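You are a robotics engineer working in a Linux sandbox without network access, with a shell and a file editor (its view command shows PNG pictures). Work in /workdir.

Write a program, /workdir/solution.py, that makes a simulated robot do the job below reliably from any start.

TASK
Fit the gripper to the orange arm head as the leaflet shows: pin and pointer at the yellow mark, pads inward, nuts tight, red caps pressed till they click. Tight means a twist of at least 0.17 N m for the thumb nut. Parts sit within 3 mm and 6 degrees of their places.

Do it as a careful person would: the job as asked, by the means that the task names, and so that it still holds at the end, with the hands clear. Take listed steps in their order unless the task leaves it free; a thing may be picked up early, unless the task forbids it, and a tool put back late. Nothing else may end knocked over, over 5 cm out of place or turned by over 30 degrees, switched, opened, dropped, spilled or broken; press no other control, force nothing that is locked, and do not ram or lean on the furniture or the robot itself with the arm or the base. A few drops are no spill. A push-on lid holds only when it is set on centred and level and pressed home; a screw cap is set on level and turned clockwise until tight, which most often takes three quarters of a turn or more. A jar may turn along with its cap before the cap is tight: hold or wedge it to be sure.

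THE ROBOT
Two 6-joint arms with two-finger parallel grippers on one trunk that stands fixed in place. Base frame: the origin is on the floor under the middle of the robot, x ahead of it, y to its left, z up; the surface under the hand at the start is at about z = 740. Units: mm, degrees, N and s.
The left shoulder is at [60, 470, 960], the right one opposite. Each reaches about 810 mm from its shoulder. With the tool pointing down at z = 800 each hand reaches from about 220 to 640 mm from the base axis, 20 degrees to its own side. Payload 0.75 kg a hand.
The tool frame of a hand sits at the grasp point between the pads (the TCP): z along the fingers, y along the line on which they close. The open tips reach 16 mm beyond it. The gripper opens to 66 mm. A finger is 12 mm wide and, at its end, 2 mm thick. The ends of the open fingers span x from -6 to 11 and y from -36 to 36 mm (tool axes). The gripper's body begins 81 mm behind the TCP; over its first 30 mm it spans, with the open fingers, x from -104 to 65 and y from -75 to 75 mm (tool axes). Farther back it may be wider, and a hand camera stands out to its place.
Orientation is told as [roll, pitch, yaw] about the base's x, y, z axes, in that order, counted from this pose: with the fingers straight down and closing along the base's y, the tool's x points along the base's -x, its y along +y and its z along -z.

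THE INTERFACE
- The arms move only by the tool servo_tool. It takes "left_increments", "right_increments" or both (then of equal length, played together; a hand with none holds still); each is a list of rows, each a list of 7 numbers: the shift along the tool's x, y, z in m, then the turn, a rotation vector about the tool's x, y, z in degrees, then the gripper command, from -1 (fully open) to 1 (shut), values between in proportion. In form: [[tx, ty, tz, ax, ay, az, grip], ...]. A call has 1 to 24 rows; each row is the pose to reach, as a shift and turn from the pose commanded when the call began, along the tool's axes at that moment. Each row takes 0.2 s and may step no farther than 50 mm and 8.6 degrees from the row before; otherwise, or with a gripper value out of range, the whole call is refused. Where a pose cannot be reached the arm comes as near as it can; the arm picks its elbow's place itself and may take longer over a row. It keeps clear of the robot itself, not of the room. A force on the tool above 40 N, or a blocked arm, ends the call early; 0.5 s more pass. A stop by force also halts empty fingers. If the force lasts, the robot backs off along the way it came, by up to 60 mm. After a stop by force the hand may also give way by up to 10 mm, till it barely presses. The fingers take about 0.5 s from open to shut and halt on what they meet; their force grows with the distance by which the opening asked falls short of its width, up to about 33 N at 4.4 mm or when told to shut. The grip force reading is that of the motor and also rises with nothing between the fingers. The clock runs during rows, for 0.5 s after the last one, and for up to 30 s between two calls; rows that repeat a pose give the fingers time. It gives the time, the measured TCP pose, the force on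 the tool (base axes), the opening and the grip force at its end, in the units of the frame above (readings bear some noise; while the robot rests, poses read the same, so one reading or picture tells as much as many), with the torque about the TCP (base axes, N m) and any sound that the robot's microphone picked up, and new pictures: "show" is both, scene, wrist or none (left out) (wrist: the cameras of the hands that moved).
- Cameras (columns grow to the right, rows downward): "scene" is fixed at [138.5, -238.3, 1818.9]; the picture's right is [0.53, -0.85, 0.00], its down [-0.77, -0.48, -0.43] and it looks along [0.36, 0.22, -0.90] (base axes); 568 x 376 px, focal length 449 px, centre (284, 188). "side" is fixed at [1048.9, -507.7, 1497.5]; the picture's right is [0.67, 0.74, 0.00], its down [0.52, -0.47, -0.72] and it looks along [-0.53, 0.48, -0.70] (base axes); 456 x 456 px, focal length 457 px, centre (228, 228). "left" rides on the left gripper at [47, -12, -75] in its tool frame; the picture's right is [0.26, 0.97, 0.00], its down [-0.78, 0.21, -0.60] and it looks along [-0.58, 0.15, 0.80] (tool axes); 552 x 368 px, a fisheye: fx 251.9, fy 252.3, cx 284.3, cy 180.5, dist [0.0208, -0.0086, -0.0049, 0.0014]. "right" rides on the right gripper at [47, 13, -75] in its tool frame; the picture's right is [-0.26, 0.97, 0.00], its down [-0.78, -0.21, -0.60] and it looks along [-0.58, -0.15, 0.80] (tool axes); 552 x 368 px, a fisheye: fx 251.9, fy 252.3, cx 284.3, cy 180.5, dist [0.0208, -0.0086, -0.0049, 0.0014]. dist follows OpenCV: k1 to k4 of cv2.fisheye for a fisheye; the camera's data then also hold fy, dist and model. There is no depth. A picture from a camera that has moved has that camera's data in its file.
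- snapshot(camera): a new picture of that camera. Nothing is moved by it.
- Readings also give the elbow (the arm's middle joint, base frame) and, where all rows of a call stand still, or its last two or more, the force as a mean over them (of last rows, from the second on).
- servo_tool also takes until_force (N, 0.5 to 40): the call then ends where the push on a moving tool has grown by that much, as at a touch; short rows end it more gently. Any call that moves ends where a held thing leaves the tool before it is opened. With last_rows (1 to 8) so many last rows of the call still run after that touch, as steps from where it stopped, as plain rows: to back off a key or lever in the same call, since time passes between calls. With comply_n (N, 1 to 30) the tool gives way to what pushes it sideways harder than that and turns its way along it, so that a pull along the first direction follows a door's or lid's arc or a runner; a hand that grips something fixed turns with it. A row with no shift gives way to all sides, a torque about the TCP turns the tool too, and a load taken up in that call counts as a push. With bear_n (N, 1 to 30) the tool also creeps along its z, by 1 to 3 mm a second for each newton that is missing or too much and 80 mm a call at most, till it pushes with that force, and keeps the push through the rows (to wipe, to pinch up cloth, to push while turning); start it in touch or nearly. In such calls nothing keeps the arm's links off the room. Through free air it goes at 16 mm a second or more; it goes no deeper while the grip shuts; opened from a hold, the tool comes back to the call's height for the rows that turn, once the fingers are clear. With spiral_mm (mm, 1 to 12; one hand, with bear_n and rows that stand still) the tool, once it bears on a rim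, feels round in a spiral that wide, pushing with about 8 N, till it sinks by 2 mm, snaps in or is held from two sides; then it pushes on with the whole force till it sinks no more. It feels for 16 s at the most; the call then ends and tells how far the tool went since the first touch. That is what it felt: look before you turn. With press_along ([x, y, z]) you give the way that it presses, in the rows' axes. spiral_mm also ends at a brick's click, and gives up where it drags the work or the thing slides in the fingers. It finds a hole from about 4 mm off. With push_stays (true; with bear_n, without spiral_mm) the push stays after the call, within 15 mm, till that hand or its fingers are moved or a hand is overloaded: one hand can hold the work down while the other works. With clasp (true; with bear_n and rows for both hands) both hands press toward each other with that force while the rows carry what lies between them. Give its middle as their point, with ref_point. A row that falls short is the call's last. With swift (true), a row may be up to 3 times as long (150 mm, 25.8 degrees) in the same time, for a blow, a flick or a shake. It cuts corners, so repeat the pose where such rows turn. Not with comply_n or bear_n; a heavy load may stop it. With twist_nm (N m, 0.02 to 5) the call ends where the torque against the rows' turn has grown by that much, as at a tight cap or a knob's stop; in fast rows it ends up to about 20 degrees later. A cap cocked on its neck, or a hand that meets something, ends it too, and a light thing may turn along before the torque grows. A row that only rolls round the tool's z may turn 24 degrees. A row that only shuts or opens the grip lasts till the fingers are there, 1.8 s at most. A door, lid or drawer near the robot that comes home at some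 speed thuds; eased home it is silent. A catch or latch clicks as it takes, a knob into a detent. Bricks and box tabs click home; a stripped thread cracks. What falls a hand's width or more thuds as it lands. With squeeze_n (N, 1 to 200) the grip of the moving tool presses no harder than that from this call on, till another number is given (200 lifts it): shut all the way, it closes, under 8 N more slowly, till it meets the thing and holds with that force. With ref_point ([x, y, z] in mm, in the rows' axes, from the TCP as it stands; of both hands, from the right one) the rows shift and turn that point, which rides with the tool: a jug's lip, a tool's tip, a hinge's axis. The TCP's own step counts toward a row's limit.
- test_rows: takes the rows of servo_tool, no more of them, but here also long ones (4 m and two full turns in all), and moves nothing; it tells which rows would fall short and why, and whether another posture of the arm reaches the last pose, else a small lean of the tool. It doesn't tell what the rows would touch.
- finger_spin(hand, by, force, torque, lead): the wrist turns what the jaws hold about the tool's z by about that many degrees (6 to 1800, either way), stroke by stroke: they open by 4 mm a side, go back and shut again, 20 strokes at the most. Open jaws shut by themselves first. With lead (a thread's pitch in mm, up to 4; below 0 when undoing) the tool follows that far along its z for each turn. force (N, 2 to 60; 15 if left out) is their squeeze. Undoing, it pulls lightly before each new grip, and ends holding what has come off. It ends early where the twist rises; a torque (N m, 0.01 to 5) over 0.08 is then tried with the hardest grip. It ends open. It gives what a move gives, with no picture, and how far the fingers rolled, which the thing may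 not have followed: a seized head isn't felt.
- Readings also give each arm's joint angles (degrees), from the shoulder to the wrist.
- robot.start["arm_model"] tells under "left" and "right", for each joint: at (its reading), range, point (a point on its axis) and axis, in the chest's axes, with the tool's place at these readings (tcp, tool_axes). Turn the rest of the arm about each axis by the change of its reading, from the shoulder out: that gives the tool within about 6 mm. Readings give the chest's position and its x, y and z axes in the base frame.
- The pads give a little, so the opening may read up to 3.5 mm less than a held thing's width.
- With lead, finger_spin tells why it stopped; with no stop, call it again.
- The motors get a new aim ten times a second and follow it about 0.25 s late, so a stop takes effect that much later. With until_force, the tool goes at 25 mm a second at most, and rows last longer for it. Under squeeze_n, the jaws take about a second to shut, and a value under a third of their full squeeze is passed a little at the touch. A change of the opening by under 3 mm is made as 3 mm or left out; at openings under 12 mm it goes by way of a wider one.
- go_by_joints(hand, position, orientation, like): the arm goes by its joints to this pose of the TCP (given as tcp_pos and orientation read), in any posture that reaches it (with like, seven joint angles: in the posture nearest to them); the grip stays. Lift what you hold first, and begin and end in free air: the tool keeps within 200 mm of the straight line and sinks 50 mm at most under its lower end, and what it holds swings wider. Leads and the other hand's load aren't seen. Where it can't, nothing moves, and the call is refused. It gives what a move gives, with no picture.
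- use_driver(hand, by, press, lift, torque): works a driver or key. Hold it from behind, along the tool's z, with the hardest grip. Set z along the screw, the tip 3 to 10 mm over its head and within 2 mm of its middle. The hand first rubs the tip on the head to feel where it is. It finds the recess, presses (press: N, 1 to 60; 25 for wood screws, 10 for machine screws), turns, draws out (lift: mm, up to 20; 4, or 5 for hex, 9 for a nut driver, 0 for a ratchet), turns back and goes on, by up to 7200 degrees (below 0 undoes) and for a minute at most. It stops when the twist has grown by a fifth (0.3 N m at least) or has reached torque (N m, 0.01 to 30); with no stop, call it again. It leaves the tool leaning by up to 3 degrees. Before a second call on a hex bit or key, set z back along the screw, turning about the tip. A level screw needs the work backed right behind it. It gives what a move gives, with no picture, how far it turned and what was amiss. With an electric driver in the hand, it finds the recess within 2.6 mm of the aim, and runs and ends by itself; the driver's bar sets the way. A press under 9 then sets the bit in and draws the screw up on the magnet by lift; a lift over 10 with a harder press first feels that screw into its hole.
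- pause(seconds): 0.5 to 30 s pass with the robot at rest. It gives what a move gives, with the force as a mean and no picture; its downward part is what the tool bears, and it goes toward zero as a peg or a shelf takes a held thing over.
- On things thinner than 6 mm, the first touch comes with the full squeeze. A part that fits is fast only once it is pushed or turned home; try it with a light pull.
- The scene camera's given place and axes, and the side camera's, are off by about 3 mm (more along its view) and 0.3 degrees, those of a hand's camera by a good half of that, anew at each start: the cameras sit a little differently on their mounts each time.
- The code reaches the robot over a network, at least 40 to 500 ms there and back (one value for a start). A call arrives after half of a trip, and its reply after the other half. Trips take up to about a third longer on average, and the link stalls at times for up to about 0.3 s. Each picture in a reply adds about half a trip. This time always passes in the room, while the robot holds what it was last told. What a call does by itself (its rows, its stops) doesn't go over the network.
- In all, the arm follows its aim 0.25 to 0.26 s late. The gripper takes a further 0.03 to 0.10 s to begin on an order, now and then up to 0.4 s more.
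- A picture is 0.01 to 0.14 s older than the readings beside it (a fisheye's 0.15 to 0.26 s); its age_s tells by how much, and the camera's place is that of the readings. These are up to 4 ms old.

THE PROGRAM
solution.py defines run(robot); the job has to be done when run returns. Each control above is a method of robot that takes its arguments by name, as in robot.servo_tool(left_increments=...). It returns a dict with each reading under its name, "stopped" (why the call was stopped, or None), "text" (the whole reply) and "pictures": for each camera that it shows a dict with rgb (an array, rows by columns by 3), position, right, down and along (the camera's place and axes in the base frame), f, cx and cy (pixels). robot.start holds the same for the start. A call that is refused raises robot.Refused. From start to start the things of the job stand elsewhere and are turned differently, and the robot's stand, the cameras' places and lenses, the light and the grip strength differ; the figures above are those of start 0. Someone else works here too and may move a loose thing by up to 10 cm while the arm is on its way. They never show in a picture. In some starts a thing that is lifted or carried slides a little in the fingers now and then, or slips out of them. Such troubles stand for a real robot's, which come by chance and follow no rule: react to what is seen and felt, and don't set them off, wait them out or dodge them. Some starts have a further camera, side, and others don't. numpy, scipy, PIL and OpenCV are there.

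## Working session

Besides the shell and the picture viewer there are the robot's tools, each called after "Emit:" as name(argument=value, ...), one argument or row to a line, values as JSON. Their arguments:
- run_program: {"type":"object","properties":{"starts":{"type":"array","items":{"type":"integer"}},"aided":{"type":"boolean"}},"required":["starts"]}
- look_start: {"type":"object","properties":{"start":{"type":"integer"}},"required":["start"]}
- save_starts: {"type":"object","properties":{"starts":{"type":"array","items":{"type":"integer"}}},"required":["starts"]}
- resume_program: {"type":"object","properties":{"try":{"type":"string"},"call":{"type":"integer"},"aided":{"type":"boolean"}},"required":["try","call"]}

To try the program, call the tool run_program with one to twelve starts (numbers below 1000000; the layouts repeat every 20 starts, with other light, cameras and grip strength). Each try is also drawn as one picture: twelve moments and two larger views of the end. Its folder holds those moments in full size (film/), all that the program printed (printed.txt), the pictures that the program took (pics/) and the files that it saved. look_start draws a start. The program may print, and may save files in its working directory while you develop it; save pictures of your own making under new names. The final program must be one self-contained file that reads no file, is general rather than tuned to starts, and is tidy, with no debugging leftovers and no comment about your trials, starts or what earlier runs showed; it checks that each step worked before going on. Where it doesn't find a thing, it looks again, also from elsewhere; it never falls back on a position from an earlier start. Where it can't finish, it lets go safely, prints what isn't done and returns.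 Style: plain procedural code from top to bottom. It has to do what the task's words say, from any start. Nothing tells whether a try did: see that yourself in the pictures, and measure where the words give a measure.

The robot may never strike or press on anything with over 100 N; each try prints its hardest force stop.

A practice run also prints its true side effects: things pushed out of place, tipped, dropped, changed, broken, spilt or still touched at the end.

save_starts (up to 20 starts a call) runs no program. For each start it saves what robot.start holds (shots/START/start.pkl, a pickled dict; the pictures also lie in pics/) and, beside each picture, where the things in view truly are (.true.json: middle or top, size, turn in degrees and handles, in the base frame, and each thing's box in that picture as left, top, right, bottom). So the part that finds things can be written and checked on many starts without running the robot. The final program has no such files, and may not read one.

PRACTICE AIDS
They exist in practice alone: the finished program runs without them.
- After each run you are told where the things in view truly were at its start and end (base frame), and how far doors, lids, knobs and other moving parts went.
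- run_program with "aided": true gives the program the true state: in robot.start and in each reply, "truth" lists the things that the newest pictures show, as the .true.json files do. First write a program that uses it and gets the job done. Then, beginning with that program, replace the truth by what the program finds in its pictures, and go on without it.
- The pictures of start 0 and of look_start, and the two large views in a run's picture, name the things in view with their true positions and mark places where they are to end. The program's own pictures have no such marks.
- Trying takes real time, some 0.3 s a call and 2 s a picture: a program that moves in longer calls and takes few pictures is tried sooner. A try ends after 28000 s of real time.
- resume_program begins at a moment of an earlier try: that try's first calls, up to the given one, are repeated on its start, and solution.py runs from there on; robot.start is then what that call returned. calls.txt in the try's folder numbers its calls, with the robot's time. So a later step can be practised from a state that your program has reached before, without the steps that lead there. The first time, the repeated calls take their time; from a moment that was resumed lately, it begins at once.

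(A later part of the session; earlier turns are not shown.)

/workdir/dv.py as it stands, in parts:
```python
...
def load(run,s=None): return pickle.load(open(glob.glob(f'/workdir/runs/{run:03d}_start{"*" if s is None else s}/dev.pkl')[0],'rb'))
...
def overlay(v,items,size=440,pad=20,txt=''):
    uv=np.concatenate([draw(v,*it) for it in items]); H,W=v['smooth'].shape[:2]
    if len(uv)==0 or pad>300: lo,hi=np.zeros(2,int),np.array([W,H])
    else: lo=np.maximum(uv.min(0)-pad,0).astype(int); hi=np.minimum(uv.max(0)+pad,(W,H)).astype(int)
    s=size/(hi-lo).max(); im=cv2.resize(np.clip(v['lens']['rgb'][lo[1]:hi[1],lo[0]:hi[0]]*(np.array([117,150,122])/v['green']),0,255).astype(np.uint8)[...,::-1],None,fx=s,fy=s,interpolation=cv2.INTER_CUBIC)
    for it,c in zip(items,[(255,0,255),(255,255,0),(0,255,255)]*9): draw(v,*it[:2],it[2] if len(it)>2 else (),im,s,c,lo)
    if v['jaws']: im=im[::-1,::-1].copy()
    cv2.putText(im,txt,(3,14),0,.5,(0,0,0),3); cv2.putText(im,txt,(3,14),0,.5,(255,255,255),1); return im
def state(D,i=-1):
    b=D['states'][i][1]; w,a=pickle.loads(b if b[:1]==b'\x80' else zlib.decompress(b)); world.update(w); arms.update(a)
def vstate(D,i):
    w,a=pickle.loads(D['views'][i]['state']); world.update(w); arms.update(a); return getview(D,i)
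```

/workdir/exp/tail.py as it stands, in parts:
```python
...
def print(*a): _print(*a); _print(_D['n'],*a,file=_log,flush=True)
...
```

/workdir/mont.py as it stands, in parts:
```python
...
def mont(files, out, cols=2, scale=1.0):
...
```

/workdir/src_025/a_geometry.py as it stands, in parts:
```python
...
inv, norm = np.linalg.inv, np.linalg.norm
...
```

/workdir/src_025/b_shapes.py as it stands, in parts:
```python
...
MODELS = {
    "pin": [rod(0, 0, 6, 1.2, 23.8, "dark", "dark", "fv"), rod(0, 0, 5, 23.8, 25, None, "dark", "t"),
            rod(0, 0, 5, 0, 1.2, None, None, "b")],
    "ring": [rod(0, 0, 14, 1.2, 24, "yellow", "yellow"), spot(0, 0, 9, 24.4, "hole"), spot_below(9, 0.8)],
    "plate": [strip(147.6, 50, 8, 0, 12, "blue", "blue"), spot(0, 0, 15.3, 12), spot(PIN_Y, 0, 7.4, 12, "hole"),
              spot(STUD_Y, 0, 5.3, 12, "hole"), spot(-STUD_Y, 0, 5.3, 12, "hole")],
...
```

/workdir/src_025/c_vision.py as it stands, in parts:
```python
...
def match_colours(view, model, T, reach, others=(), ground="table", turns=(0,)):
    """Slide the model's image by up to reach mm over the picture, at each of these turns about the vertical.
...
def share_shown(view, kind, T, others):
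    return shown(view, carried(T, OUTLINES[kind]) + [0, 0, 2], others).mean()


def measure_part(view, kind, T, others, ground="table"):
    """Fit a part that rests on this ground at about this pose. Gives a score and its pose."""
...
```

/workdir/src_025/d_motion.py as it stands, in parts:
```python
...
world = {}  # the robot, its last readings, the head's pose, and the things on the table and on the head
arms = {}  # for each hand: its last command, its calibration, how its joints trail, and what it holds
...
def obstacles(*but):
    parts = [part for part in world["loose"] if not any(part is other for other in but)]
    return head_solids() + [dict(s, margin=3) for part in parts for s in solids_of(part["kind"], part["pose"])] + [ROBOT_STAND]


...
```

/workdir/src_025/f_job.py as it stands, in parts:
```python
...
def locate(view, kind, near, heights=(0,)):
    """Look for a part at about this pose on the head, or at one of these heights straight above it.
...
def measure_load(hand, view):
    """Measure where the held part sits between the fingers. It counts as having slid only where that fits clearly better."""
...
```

```bash
cd /workdir && for d in runs/022_start8[0-468-9] runs/022_start90 runs/025_start{123,125,127,133,134,136,137}; do echo $d; sed -n '/==== cap/,$p' $d/log.txt | grep -E "====|part v|Trying|pop" | head -9 | cut -c1-125; done
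```

```text
runs/022_start80
 612 choose ==== cap <459.2 -391.0 739.9 y0.0 t0.0> right lean31 cost26.9 RELAY<442.1 -24.1 839.5 y0.0 t0.0> t1415
 616 part v90 0.80 [-1.7 -0.2 -0.2 -0.  -0.   0. ]
 633 choose ==== cap <442.6 -24.4 839.5 y-0.1 t0.0> left lean79 cost23.7  t1463
646 Trying again: the fingers did not get down to the cap
 646 choose ==== cap <442.6 -24.4 839.5 y11.9 t0.0> left lean79 cost25.2  t1496
 676 choose ==== cap <567.7 -277.3 740.0 y0.0 t0.0> right lean31 cost2.5  t1563
 680 part v100 0.72 [-1.6  0.9 -0.1  0.  -0.   0. ]
runs/022_start81
 602 choose ==== cap <672.6 -173.9 739.9 y0.0 t0.0> right lean31 cost26.5 RELAY<440.5 -24.1 840.1 y0.0 t0.0> t1353
 605 part v83 0.79 [ 0.2 -0.3 -0.2 -0.  -0.   0. ]
 622 choose ==== cap <441.5 -25.2 840.1 y0.0 t0.0> left lean79 cost22.8  t1388
 656 choose ==== cap <423.1 -228.5 740.0 y0.0 t0.0> right lean31 cost2.7  t1464
 660 part v92 0.90 [-0.1 -0.3 -0.5 -0.  -0.   0. ]
runs/022_start82
 642 choose ==== cap <607.3 -155.2 740.0 y0.0 t0.0> right lean31 cost26.6 RELAY<444.2 -22.4 839.6 y0.0 t0.0> t1316
 646 part v102 0.84 [ 1.  -0.4 -0.2  0.  -0.   0. ]
 664 choose ==== cap <444.7 -23.1 839.6 y-0.4 t0.0> left lean79 cost23.4  t1354
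 701 choose ==== cap <480.4 -116.2 740.0 y0.0 t0.0> right lean31 cost2.5  t1432
 705 part v111 0.85 [ 0.9  0.1 -0.4 -0.  -0.   0. ]
runs/022_start83
 546 choose ==== cap <596.4 -157.2 740.0 y0.0 t0.0> right lean31 cost14.4 RELAY<396.1 23.0 840.0 y0.0 t0.0> t1210
 550 part v82 0.00 [19.   4.5 -0.   0.  -0.  -0. ]
550 Trying again: the cap is not where it was seen
 553 choose ==== cap <532.5 -283.1 740.0 y0.0 t0.0> right lean-24 cost14.8 RELAY<396.1 23.0 840.0 y0.0 t0.0> t1234
 556 part v84 0.92 [-0.2 -0.2 -0.  -0.  -0.   0. ]
 575 choose ==== cap <395.9 23.5 840.0 y-0.7 t0.0> left lean65 cost11.9  t1286
 622 choose ==== cap <666.1 -199.2 739.9 y0.0 t0.0> right lean31 cost2.5  t1382
 626 part v95 0.83 [ 0.6 -0.3 -0.1  0.  -0.   0. ]
runs/022_start84
 689 choose ==== cap <621.3 -170.5 740.0 y0.0 t0.0> right lean31 cost27.5 RELAY<444.2 -27.2 839.5 y0.0 t0.0> t1549
 693 part v103 0.91 [ 0.8  0.  -0.4  0.  -0.   0. ]
 710 choose ==== cap <444.4 -26.4 839.5 y-1.0 t0.0> right lean72 cost25.4  t1587
 731   [heard] pop
 736 choose ==== cap <507.2 -307.1 739.9 y0.0 t0.0> right lean31 cost2.6  t1647
 739 part v112 0.88 [ 0.3  0.3 -0.3  0.  -0.   0. ]
runs/022_start86
 578 choose ==== cap <505.0 -144.9 740.0 y0.0 t0.0> right lean31 cost27.1 RELAY<445.7 -23.5 839.8 y0.0 t0.0> t1283
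 581 part v86 0.90 [ 0.9  0.9 -0.3  0.  -0.   0. ]
 596 choose ==== cap <445.0 -24.4 839.8 y-0.2 t0.0> left lean79 cost23.0  t1320
 633 choose ==== cap <684.7 -153.2 739.9 y0.0 t0.0> right lean38 cost2.9  t1397
 636 part v95 0.94 [ 0.4 -0.1 -0.1 -0.  -0.   0. ]
runs/022_start88
 626 choose ==== cap <502.6 -146.1 740.0 y0.0 t0.0> right lean31 cost24.7 RELAY<439.9 -20.2 839.7 y0.0 t0.0> t1290
 630 part v86 0.90 [-0.   0.1 -0.3  0.  -0.   0. ]
 648 choose ==== cap <440.0 -19.3 839.7 y0.1 t0.0> left lean72 cost24.0  t1329
667 Trying again: the left arm was stopped: stopped in row 5 (left hand): the force on the tool passed its limit at 40 N (the
 676 choose ==== cap <439.2 66.7 839.7 y0.1 t0.0> left lean79 cost20.1  t1382
 705 choose ==== cap <588.6 -216.9 740.0 y0.0 t0.0> right lean31 cost2.4  t1445
 709 part v99 0.88 [ 0.6 -0.7 -0.3 -0.  -0.   0. ]
runs/022_start89
 647 choose ==== cap <630.1 -134.9 739.9 y0.0 t0.0> right lean31 cost26.6 RELAY<446.3 -20.1 839.8 y0.0 t0.0> t1314
 651 part v90 0.89 [ 0.4 -0.8 -0.2 -0.  -0.   0. ]
 670 choose ==== cap <445.5 -21.2 839.8 y0.2 t0.0> left lean79 cost22.2  t1350
 704 choose ==== cap <616.8 -299.6 740.0 y0.0 t0.0> right lean31 cost2.4  t1421
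 707 part v99 0.90 [ 0.7  0.8 -0.4  0.  -0.   0. ]
runs/022_start90
 654 choose ==== cap <530.6 -180.9 740.0 y0.0 t0.0> right lean31 cost26.7 RELAY<442.4 -23.2 839.4 y0.0 t0.0> t1401
 657 part v92 0.80 [ 1.5 -1.  -0.3  0.  -0.   0. ]
 675 choose ==== cap <442.0 -24.4 839.4 y-0.4 t0.0> left lean79 cost22.2  t1439
 711 choose ==== cap <442.3 -192.4 740.0 y0.0 t0.0> right lean31 cost2.6  t1513
 715 part v101 0.79 [ 0.4 -1.2 -0.3  0.  -0.   0. ]
runs/025_start123
 594 choose ==== cap <595.5 -156.5 739.9 y0.0 t0.0> right lean18 cost16.5 RELAY<393.3 22.7 840.1 y59.5 t0.0> t1158
 598 part v84 0.86 [ 0.1 -0.  -0.3 -0.  -0.   0. ] TRUE 596 -151 748 y-133 t0
 618 part v87 0.77 [-0.8 -0.9 -0.2 -0.  -0.   0. ] TRUE 390 25 848 y-103 t0
 618 choose ==== cap <392.5 21.8 840.0 y59.5 t0.0> left lean66 cost14.1  t1197
 625 part v88 0.66 [-1.2 -0.7 -0.5  0.  -0.  -0. ] TRUE 390 25 848 y-103 t0
 660 choose ==== cap <531.4 -282.3 739.9 y0.0 t0.0> right lean30 cost6.4  t1284
 664 part v94 0.88 [ 0.4  0.4 -0.5  0.  -0.   0. ] TRUE 533 -277 748 y77 t0
runs/025_start125
 626 choose ==== cap <479.9 -145.4 739.9 y0.0 t0.0> right lean18 cost16.0 RELAY<387.4 28.9 839.7 y59.9 t0.0> t1160
 629 part v90 0.83 [-0.1  0.1 -0.2  0.  -0.   0. ] TRUE 482 -149 748 y173 t0
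 648 part v93 0.80 [-0.2 -0.5 -0.2  0.  -0.   0. ] TRUE 390 26 848 y-137 t0
 648 choose ==== cap <387.2 28.4 839.5 y59.9 t0.0> left lean60 cost13.5  t1194
 653 part v94 0.66 [-5.5 -3.1 -0.5 -0.  -0.   0. ] TRUE 390 26 848 y-137 t0
 677 choose ==== cap <490.6 -84.0 739.9 y0.0 t0.0> right lean30 cost6.4  t1259
 681 part v99 0.77 [-0.6 -0.2 -0.3 -0.  -0.   0. ] TRUE 493 -87 748 y-23 t0
runs/025_start127
 599 choose ==== cap <519.7 -211.1 739.9 y0.0 t0.0> right lean12 cost22.8 RELAY<441.7 -72.2 839.7 y74.8 t0.0> t1136
 603 part v83 0.85 [-0.5 -0.  -0.2  0.  -0.   0. ] TRUE 519 -213 748 y-10 t0
 620 part v86 0.81 [ 0.8  0.3 -0.1  0.  -0.   0. ] TRUE 441 -74 848 y34 t0
 620 choose ==== cap <442.5 -71.9 839.7 y74.8 t0.0> right lean72 cost20.7  t1176
 624 part v87 0.70 [-0.2 -0.  -1.3 -0.   0.   0. ] TRUE 441 -74 848 y34 t0
 644 choose ==== cap <574.1 -344.3 739.9 y0.0 t0.0> right lean18 cost5.4  t1227
 647 part v92 0.85 [ 0.4 -0.  -0.1  0.  -0.   0. ] TRUE 573 -346 748 y-166 t0
runs/025_start133
 709 choose ==== cap <544.9 -255.3 739.9 y0.0 t0.0> right lean12 cost27.7 RELAY<487.3 -74.8 839.9 y74.5 t0.0> t1238
 713 part v91 0.80 [-0.3 -0.5 -0.3 -0.  -0.   0. ] TRUE 549 -253 748 y2 t0
 729 part v94 0.79 [ 0.5 -0.9 -0.2  0.  -0.   0. ] TRUE 491 -75 848 y51 t0
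 729 choose ==== cap <487.8 -75.7 839.7 y74.5 t0.0> right lean72 cost25.4  t1272
 733 part v95 0.71 [ 1.2  1.  -1.3 -0.  -0.   0. ] TRUE 491 -75 848 y51 t0
856 Trying again: the cap does not go into its seat
 866 part v112 0.70 [-7.5  1.6  0.   0.  -0.  -0. ] TRUE 493 23 848 y-27 t0
 866 choose ==== cap <489.7 22.7 839.9 y-5.5 t0.0> right lean78 cost24.1  t1474
 869 part v113 0.45 [-1.2 -0.5  0.5  0.  -0.   0. ] TRUE 493 23 848 y-27 t0
runs/025_start134
 592 choose ==== cap <571.1 -79.7 739.9 y0.0 t0.0> right lean24 cost20.0 RELAY<440.0 26.5 839.8 y54.7 t0.0> t1217
 596 part v84 0.87 [ 0.   0.4 -0.4  0.  -0.   0. ] TRUE 572 -79 748 y-140 t0
 611 part v87 0.73 [-0.7 -1.1 -0.1  0.  -0.   0. ] TRUE 440 25 848 y-120 t0
 611 choose ==== cap <439.3 25.4 839.7 y54.7 t0.0> left lean72 cost17.4  t1252
 616 part v88 0.63 [-0.1  0.   0.3  0.   0.  -0. ] TRUE 440 25 848 y-120 t0
 640 choose ==== cap <545.9 -120.2 739.9 y0.0 t0.0> right lean36 cost6.8  t1330
 643 part v93 0.87 [ 0.5  1.6 -0.6  0.  -0.   0. ] TRUE 548 -120 748 y174 t0
runs/025_start136
 593 choose ==== cap <545.2 -86.8 739.9 y0.0 t0.0> right lean18 cost16.5 RELAY<393.7 22.0 840.1 y59.4 t0.0> t1079
 596 part v80 0.79 [ 1.   0.9 -0.4  0.  -0.   0. ] TRUE 545 -81 748 y135 t0
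 613 part v83 0.81 [-0.8 -0.1 -0.1  0.  -0.   0. ] TRUE 390 26 848 y155 t0
 613 choose ==== cap <392.9 21.9 840.0 y59.4 t0.0> left lean66 cost14.1  t1111
 618 part v84 0.27 [ 2.4  2.2  0.1  0.   0.  -0. ] TRUE 390 26 848 y155 t0
618 Trying again: the cap is not where it was seen
 618 choose ==== cap <392.9 21.9 840.0 y24.4 t0.0> left lean60 cost13.9  t1129
 621 part v85 0.73 [-1.3 -0.8  0.1  0.  -0.   0. ] TRUE 390 26 848 y155 t0
 646 choose ==== cap <630.5 -185.1 739.9 y0.0 t0.0> right lean30 cost6.1  t1186
runs/025_start137
 606 choose ==== cap <503.4 -219.0 740.1 y-0.0 t0.0> right lean12 cost22.7 RELAY<440.5 -22.7 840.2 y74.8 t0.0> t1226
 610 part v83 0.87 [ 0.5  0.2 -0.   0.  -0.  -0. ] TRUE 503 -220 748 y86 t0
 626 part v86 0.85 [-0.9 -0.9 -0.1  0.  -0.   0. ] TRUE 440 -24 848 y130 t0
 626 choose ==== cap <439.5 -23.6 840.0 y74.8 t0.0> left lean72 cost20.2  t1264
 633 part v87 0.00 [ 6.5 18.5 -0.   0.  -0.  -0. ] TRUE 440 -24 848 y130 t0
633 Trying again: the cap is not where it was seen
 633 choose ==== cap <439.5 -23.6 840.0 y14.8 t0.0> left lean78 cost19.6  t1288
 638 part v88 0.00 [ 8.3 19.4  0.   0.  -0.  -0. ] TRUE 440 -24 848 y130 t0
638 Trying again: the cap is not where it was seen
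```

```bash
cd /workdir && export OMP_NUM_THREADS=1; cat mont.py | head -20; cat > x6.py <<'E'
from dv import *
ims=[]
for s,i in ((135,100),(135,101),(135,102),(135,103),(137,87),(136,84),(133,113),(135,115)):
    D=load(25,s); state(D); v=vstate(D,i); p=[p for p in world['loose'] if p['kind']=='cap' and p['ground']=='grey'][-1]
    T=p['pose']; sol=obstacles(p); eye=v['pose'][:3,3]
    print(s,i,'eye',(eye-T[:3,3]).round(0),'shown %.2f'%share_shown(v,'cap',T,sol),measure_part(v,'cap',T,sol,'grey')[0],match_colours(v,MODELS['cap'],T,1,sol,'grey')[0],locate(v,'cap',inv(world['head'])@T)[0])
    ims.append(overlay(v,[(MODELS['cap'],T,sol)],400,pad=110,txt='%d v%d'%(s,i)))
mont(ims,'view/a.png',4)
E
python x6.py
```

```text
import sys, cv2, numpy as np
def mont(files, out, cols=2, scale=1.0):
    ims=[cv2.imread(f) if isinstance(f,str) else f for f in files]
    ims=[cv2.resize(i,None,fx=scale,fy=scale,interpolation=cv2.INTER_CUBIC) for i in ims]
    h=max(i.shape[0] for i in ims); w=max(i.shape[1] for i in ims)
    rows=(len(ims)+cols-1)//cols
    M=np.zeros((rows*h,cols*w,3),np.uint8)
    for k,i in enumerate(ims):
        M[(k//cols)*h:(k//cols)*h+i.shape[0],(k%cols)*w:(k%cols)*w+i.shape[1]]=i
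    cv2.imwrite(out,M)
if __name__=='__main__':
    mont(sys.argv[4:],sys.argv[1],int(sys.argv[2]),float(sys.argv[3]))
135 100 eye [-86. -33.  52.] shown 0.48 0.10072988679112031 0.006750365719199181 0.722958305304064
135 101 eye [-86. -32.  42.] shown 0.45 0.0 0.0 0.5142656371049897
135 102 eye [-98. -11.  55.] shown 0.48 0.12575606943064938 0.0 0.8030696754117319
135 103 eye [-88. -34.  63.] shown 0.49 0.3846278026532265 0.16799123585224152 0.8103238496310263
137 87 eye [-88. -37.  64.] shown 0.00 0.0 0.0 0.0
136 84 eye [-82. -49.  63.] shown 0.51 0.27373133118285536 0.2244214415550232 0.8369645246656718
133 113 eye [-92.  20.  15.] shown 1.00 0.4464383994890795 0.43202194571495056 0.26829941465331125
135 115 eye [-87.   7.  33.] shown 0.00 0.0 0.0 0.0
```

View /workdir/view/a.png

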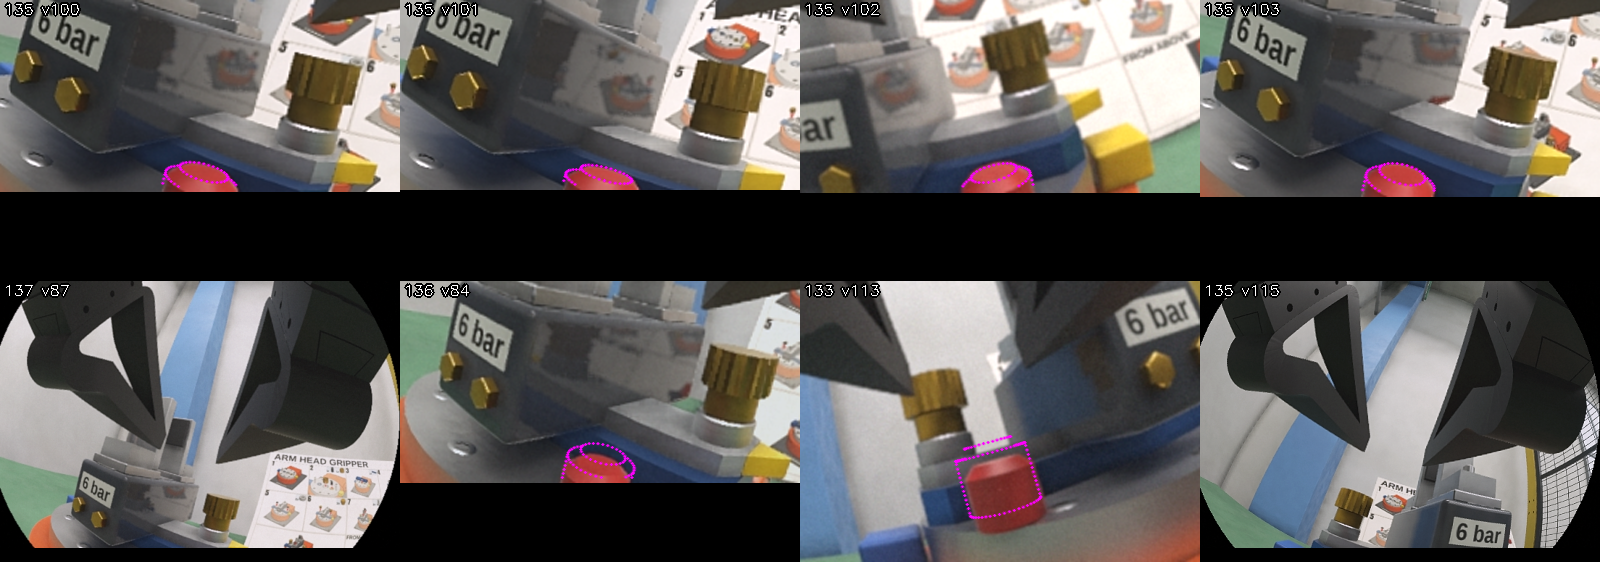

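```bash
cd /workdir && export OMP_NUM_THREADS=1; cat q1.py; cat > x7.py <<'E'
from dv import *
ims=[]
for a in sys.argv[1:]:
    r,s,i=map(int,a.split(':')); D=load(r,s); state(D); v=vstate(D,i); h=v['cam']; L=arms[h]['load']; T0=v['tool']@L['pose']
    world['reading']=[c[2] for c in D['calls'][:v['call']] if 'left_tcp_pos' in c[2]][-1]
    f=measure_load(h,v); T=v['tool']@L['pose']
    ims.append(overlay(v,[(MODELS[L['kind']],T),(MODELS[L['kind']],T0)],400,pad=25,txt='%d v%d f%.2f lean %d'%(s,i,f,L['lean'])))
mont(ims,'view/a.png',4)
E
python x7.py 25:131:95 25:131:96 25:131:100 25:131:101 25:133:96 25:133:97 25:134:89 25:127:88; sed -n '/==== cap/,$p' runs/025_start133/log.txt | cut -c1-150 | sed -n 8,75p
```

```text
from dv import *
ims=[]
for a in sys.argv[1:]:
    run,s,i=map(int,a.split(':')); D=load(run,s); state(D); v=vstate(D,i); hand=v['cam']; L=arms[hand]['load']; M=MODELS[L['kind']]
    T0=v['tool']@L['pose']; tip=v['tool']@TIP
    f1,T1,_=fit_edges(v,M,T0,(1,1,1,.2,.2,.3),(4,3,2,1.5,1,1),pivot=tip)
    slides = [(0, 0, 0), (0, 4, 0), (0, 8, 0), (0, -4, 0), (-4, 0, 0), (4, 0, 0), (4, 4, 0), (0, 0, 10), (0, 0, -10)]
    f2,T2=max([fit_edges(v, M, tip @ pose((x, 0, z), (0, turn, 0)) @ inv(tip) @ T0, (3, 1, 3, 1, 6, 1), (5, 3, 2, 1.5, 1), pivot=tip)[:2] for x, z, turn in slides],key=lambda f:f[0])
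    ims.append(overlay(v,[(M,T1),(M,T2)],460,25,'%s lean %d %.2f %.2f'%(a,L['lean'],f1,f2)))
ims=[cv2.copyMakeBorder(im,0,460-im.shape[0],0,460-im.shape[1],0) for im in ims]; ims+=[ims[0]*0]*(-len(ims)%3)
cv2.imwrite('view/a.png',np.vstack([np.hstack(ims[i:i+3]) for i in range(0,len(ims),3)]))
 729 choose ==== cap <487.8 -75.7 839.7 y74.5 t0.0> right lean72 cost25.4  t1272
 733 part v95 0.71 [ 1.2  1.  -1.3 -0.  -0.   0. ] TRUE 491 -75 848 y51 t0
 740 load v96 f0.72 (tight 0.46 wide 0.72) [-4.   0.8  1.2  0.1 -3.8 -0.3] w16.8 t3.6 TRUE 490 -75 877 y52 t0
 744 load v97 f0.78 (tight 0.78 wide 0.88) [ 0.4  0.2 -0.6  0.   0.  -0. ] w16.8 t0.3 TRUE 583 -32 937 y72 t3
 744 measure_head f0.69 [-0.4  1.1  0.   0.  -0.3 -0. ]
 745 lower 12.5 () -> 12.7 xy[-0.  -0.1]
 746 lower 7.5 (2.5,) -> 4.3 xy[ 0.5 -0.1]
 746 enter True TRUE 583 -31 924 y72 t3
 747 lower 3.3 (6,) -> 3.9 xy[ 0.5 -0.9]
 748 lower 2.9 (12,) -> 3.3 xy[ 0.1 -1.6]
 749 lower 2.3 (16,) -> 2.2 xy[-0.4 -2.1]
 750 lower 1.2 (21,) -> 1.5 xy[-0.8 -2.6]
 751   [st] stopped in row 12 (right hand): the force on the tool passed its limit at 44 N (the readings are from after th
 751 lower 0.5 (27,) -> 2.5 xy[-0.4 -1.1]
 752 lower 2.5 (0,) -> 3.2 xy[-0.2 -0.6]
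 753 lower 13.3 (0,) -> 32.4 xy[ 0.8 -3.4]
 757 load v98 f0.95 (tight 0.74 wide 0.95) [-1.7 -0.   1.4  0.  -6.6 -0.1] w16.8 t6.9 TRUE 582 -32 931 y72 t3
 757 measure_head f0.71 [-0.3  0.9 -0.1  0.1 -0.4  0. ]
 760 load v99 f0.89 (tight 0.89 wide 0.93) [-0.1 -0.1  0.3  0.   0.  -0. ] w16.8 t1.3 TRUE 583 -34 939 y72 t4
 760 measure_head f0.64 [-0.3  1.2  0.   0.2 -0.3  0. ]
 763 lower 12.5 () -> 11.8 xy[-1.   0.2]
 764 lower 11.3 () -> 10.8 xy[-0.8  0.2]
 765 lower 7.5 (2.5,) -> 10.5 xy[-0.1 -0.5]
 766 lower 9.0 (4,) -> 10.3 xy[ 0.5 -0.4]
 766 enter False TRUE 582 -33 929 y72 t3
 767 lower 6.2 (0,) -> 10.6 xy[0.9 1. ]
 771 load v100 f0.93 (tight 0.93 wide 0.93) [-0. -0. -0.  0.  0. -0.] w16.8 t0.4 TRUE 582 -34 937 y72 t4
 771 measure_head f0.62 [-0.2  1.3  1.9  0.2 -0.5  0. ]
 772 lower 12.5 () -> 12.2 xy[-0.9  0.3]
 773 lower 11.7 () -> 9.1 xy[-1.   0.7]
 774 lower 7.5 (2.5,) -> 8.4 xy[-0.4 -0.4]
 775 lower 6.9 (4,) -> 8.3 xy[ 0.5 -1. ]
 775 enter False TRUE 583 -32 929 y71 t3
 776 lower 8.2 (0,) -> 8.9 xy[0.6 0.5]
 778 load v101 f0.91 (tight 0.91 wide 0.92) [-0.1 -0.1  0.1  0.   0.  -0. ] w16.8 t0.9 TRUE 583 -34 936 y72 t4
 778 measure_head f0.65 [-1.   0.6  0.1 -0.1 -0.  -0.1]
 779 lower 12.5 () -> 10.4 xy[-0. -0.]
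 780 lower 7.5 (2.5,) -> 10.1 xy[ 0.2 -0.4]
 781 lower 8.6 (4,) -> 10.0 xy[ 0.5 -0.6]
 781 enter False TRUE 583 -33 930 y71 t3
 782 lower 6.5 (0,) -> 6.6 xy[-0.  -0.3]
 783 load v102 f0.93 (tight 0.93 wide 0.93) [-0.  0.  0.  0.  0. -0.] w16.8 t1.7 TRUE 584 -33 935 y71 t3
 783 measure_head f0.67 [-0.2  0.8  0.6  0.1 -0.3  0.1]
 784 lower 12.5 () -> 10.0 xy[-0.2 -1.6]
 785 lower 7.5 (2.5,) -> 9.7 xy[-0.4 -1.3]
 786 lower 8.2 (4,) -> 9.6 xy[-0.4 -0.6]
 786 enter False TRUE 582 -34 930 y71 t3
 787 lower 6.9 (0,) -> 10.6 xy[ 0.4 -0.2]
 790 load v103 f0.91 (tight 0.91 wide 0.91) [ 0.  0.  0. -0.  0.  0.] w16.8 t0.7 TRUE 583 -36 939 y71 t4
 790 measure_head f0.61 [ 0.4  0.1  0.1  0.1 -0.2  0. ]
 792 lower 12.5 () -> 10.4 xy[-0.7  0.6]
 793 lower 7.5 (2.5,) -> 10.1 xy[-0.3 -0.1]
 794 lower 8.6 (4,) -> 10.1 xy[-0.2 -0.3]
 794 enter False TRUE 583 -33 930 y71 t3
 795 lower 6.4 (0,) -> 16.0 xy[ 1.  -0.7]
 797 load v104 f0.91 (tight 0.91 wide 0.92) [ 0.  -0.  -0.1  0.   0.  -0. ] w16.8 t0.2 TRUE 583 -35 932 y71 t5
 797 measure_head f0.67 [-0.   0.5 -1.4 -0.1 -0.3 -0. ]
 798 lower 12.5 () -> 13.4 xy[-0.4 -0.2]
 799 lower 7.5 (2.5,) -> 11.6 xy[ 0.2 -1.4]
 800 lower 10.1 (4,) -> 11.6 xy[ 0.2 -1. ]
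 800 enter False TRUE 583 -35 930 y71 t4
 801 lower 4.9 (0,) -> 12.7 xy[ 0.6 -0.3]
 805 load v105 f0.92 (tight 0.92 wide 0.95) [-0. -0.  0.  0. -0. -0.] w16.8 t0.8 TRUE 582 -36 931 y71 t5
 805 measure_head f0.72 [-0.4  0.9  0.4  0.1 -0.3 -0. ]
 808 lower 12.5 () -> 10.2 xy[-0.1  0.2]
 809 lower 7.5 (2.5,) -> 9.8 xy[ 0.3 -0.6]
 810 lower 8.3 (4,) -> 9.7 xy[ 0.2 -0.5]
 810 enter False TRUE 582 -33 930 y71 t4
```

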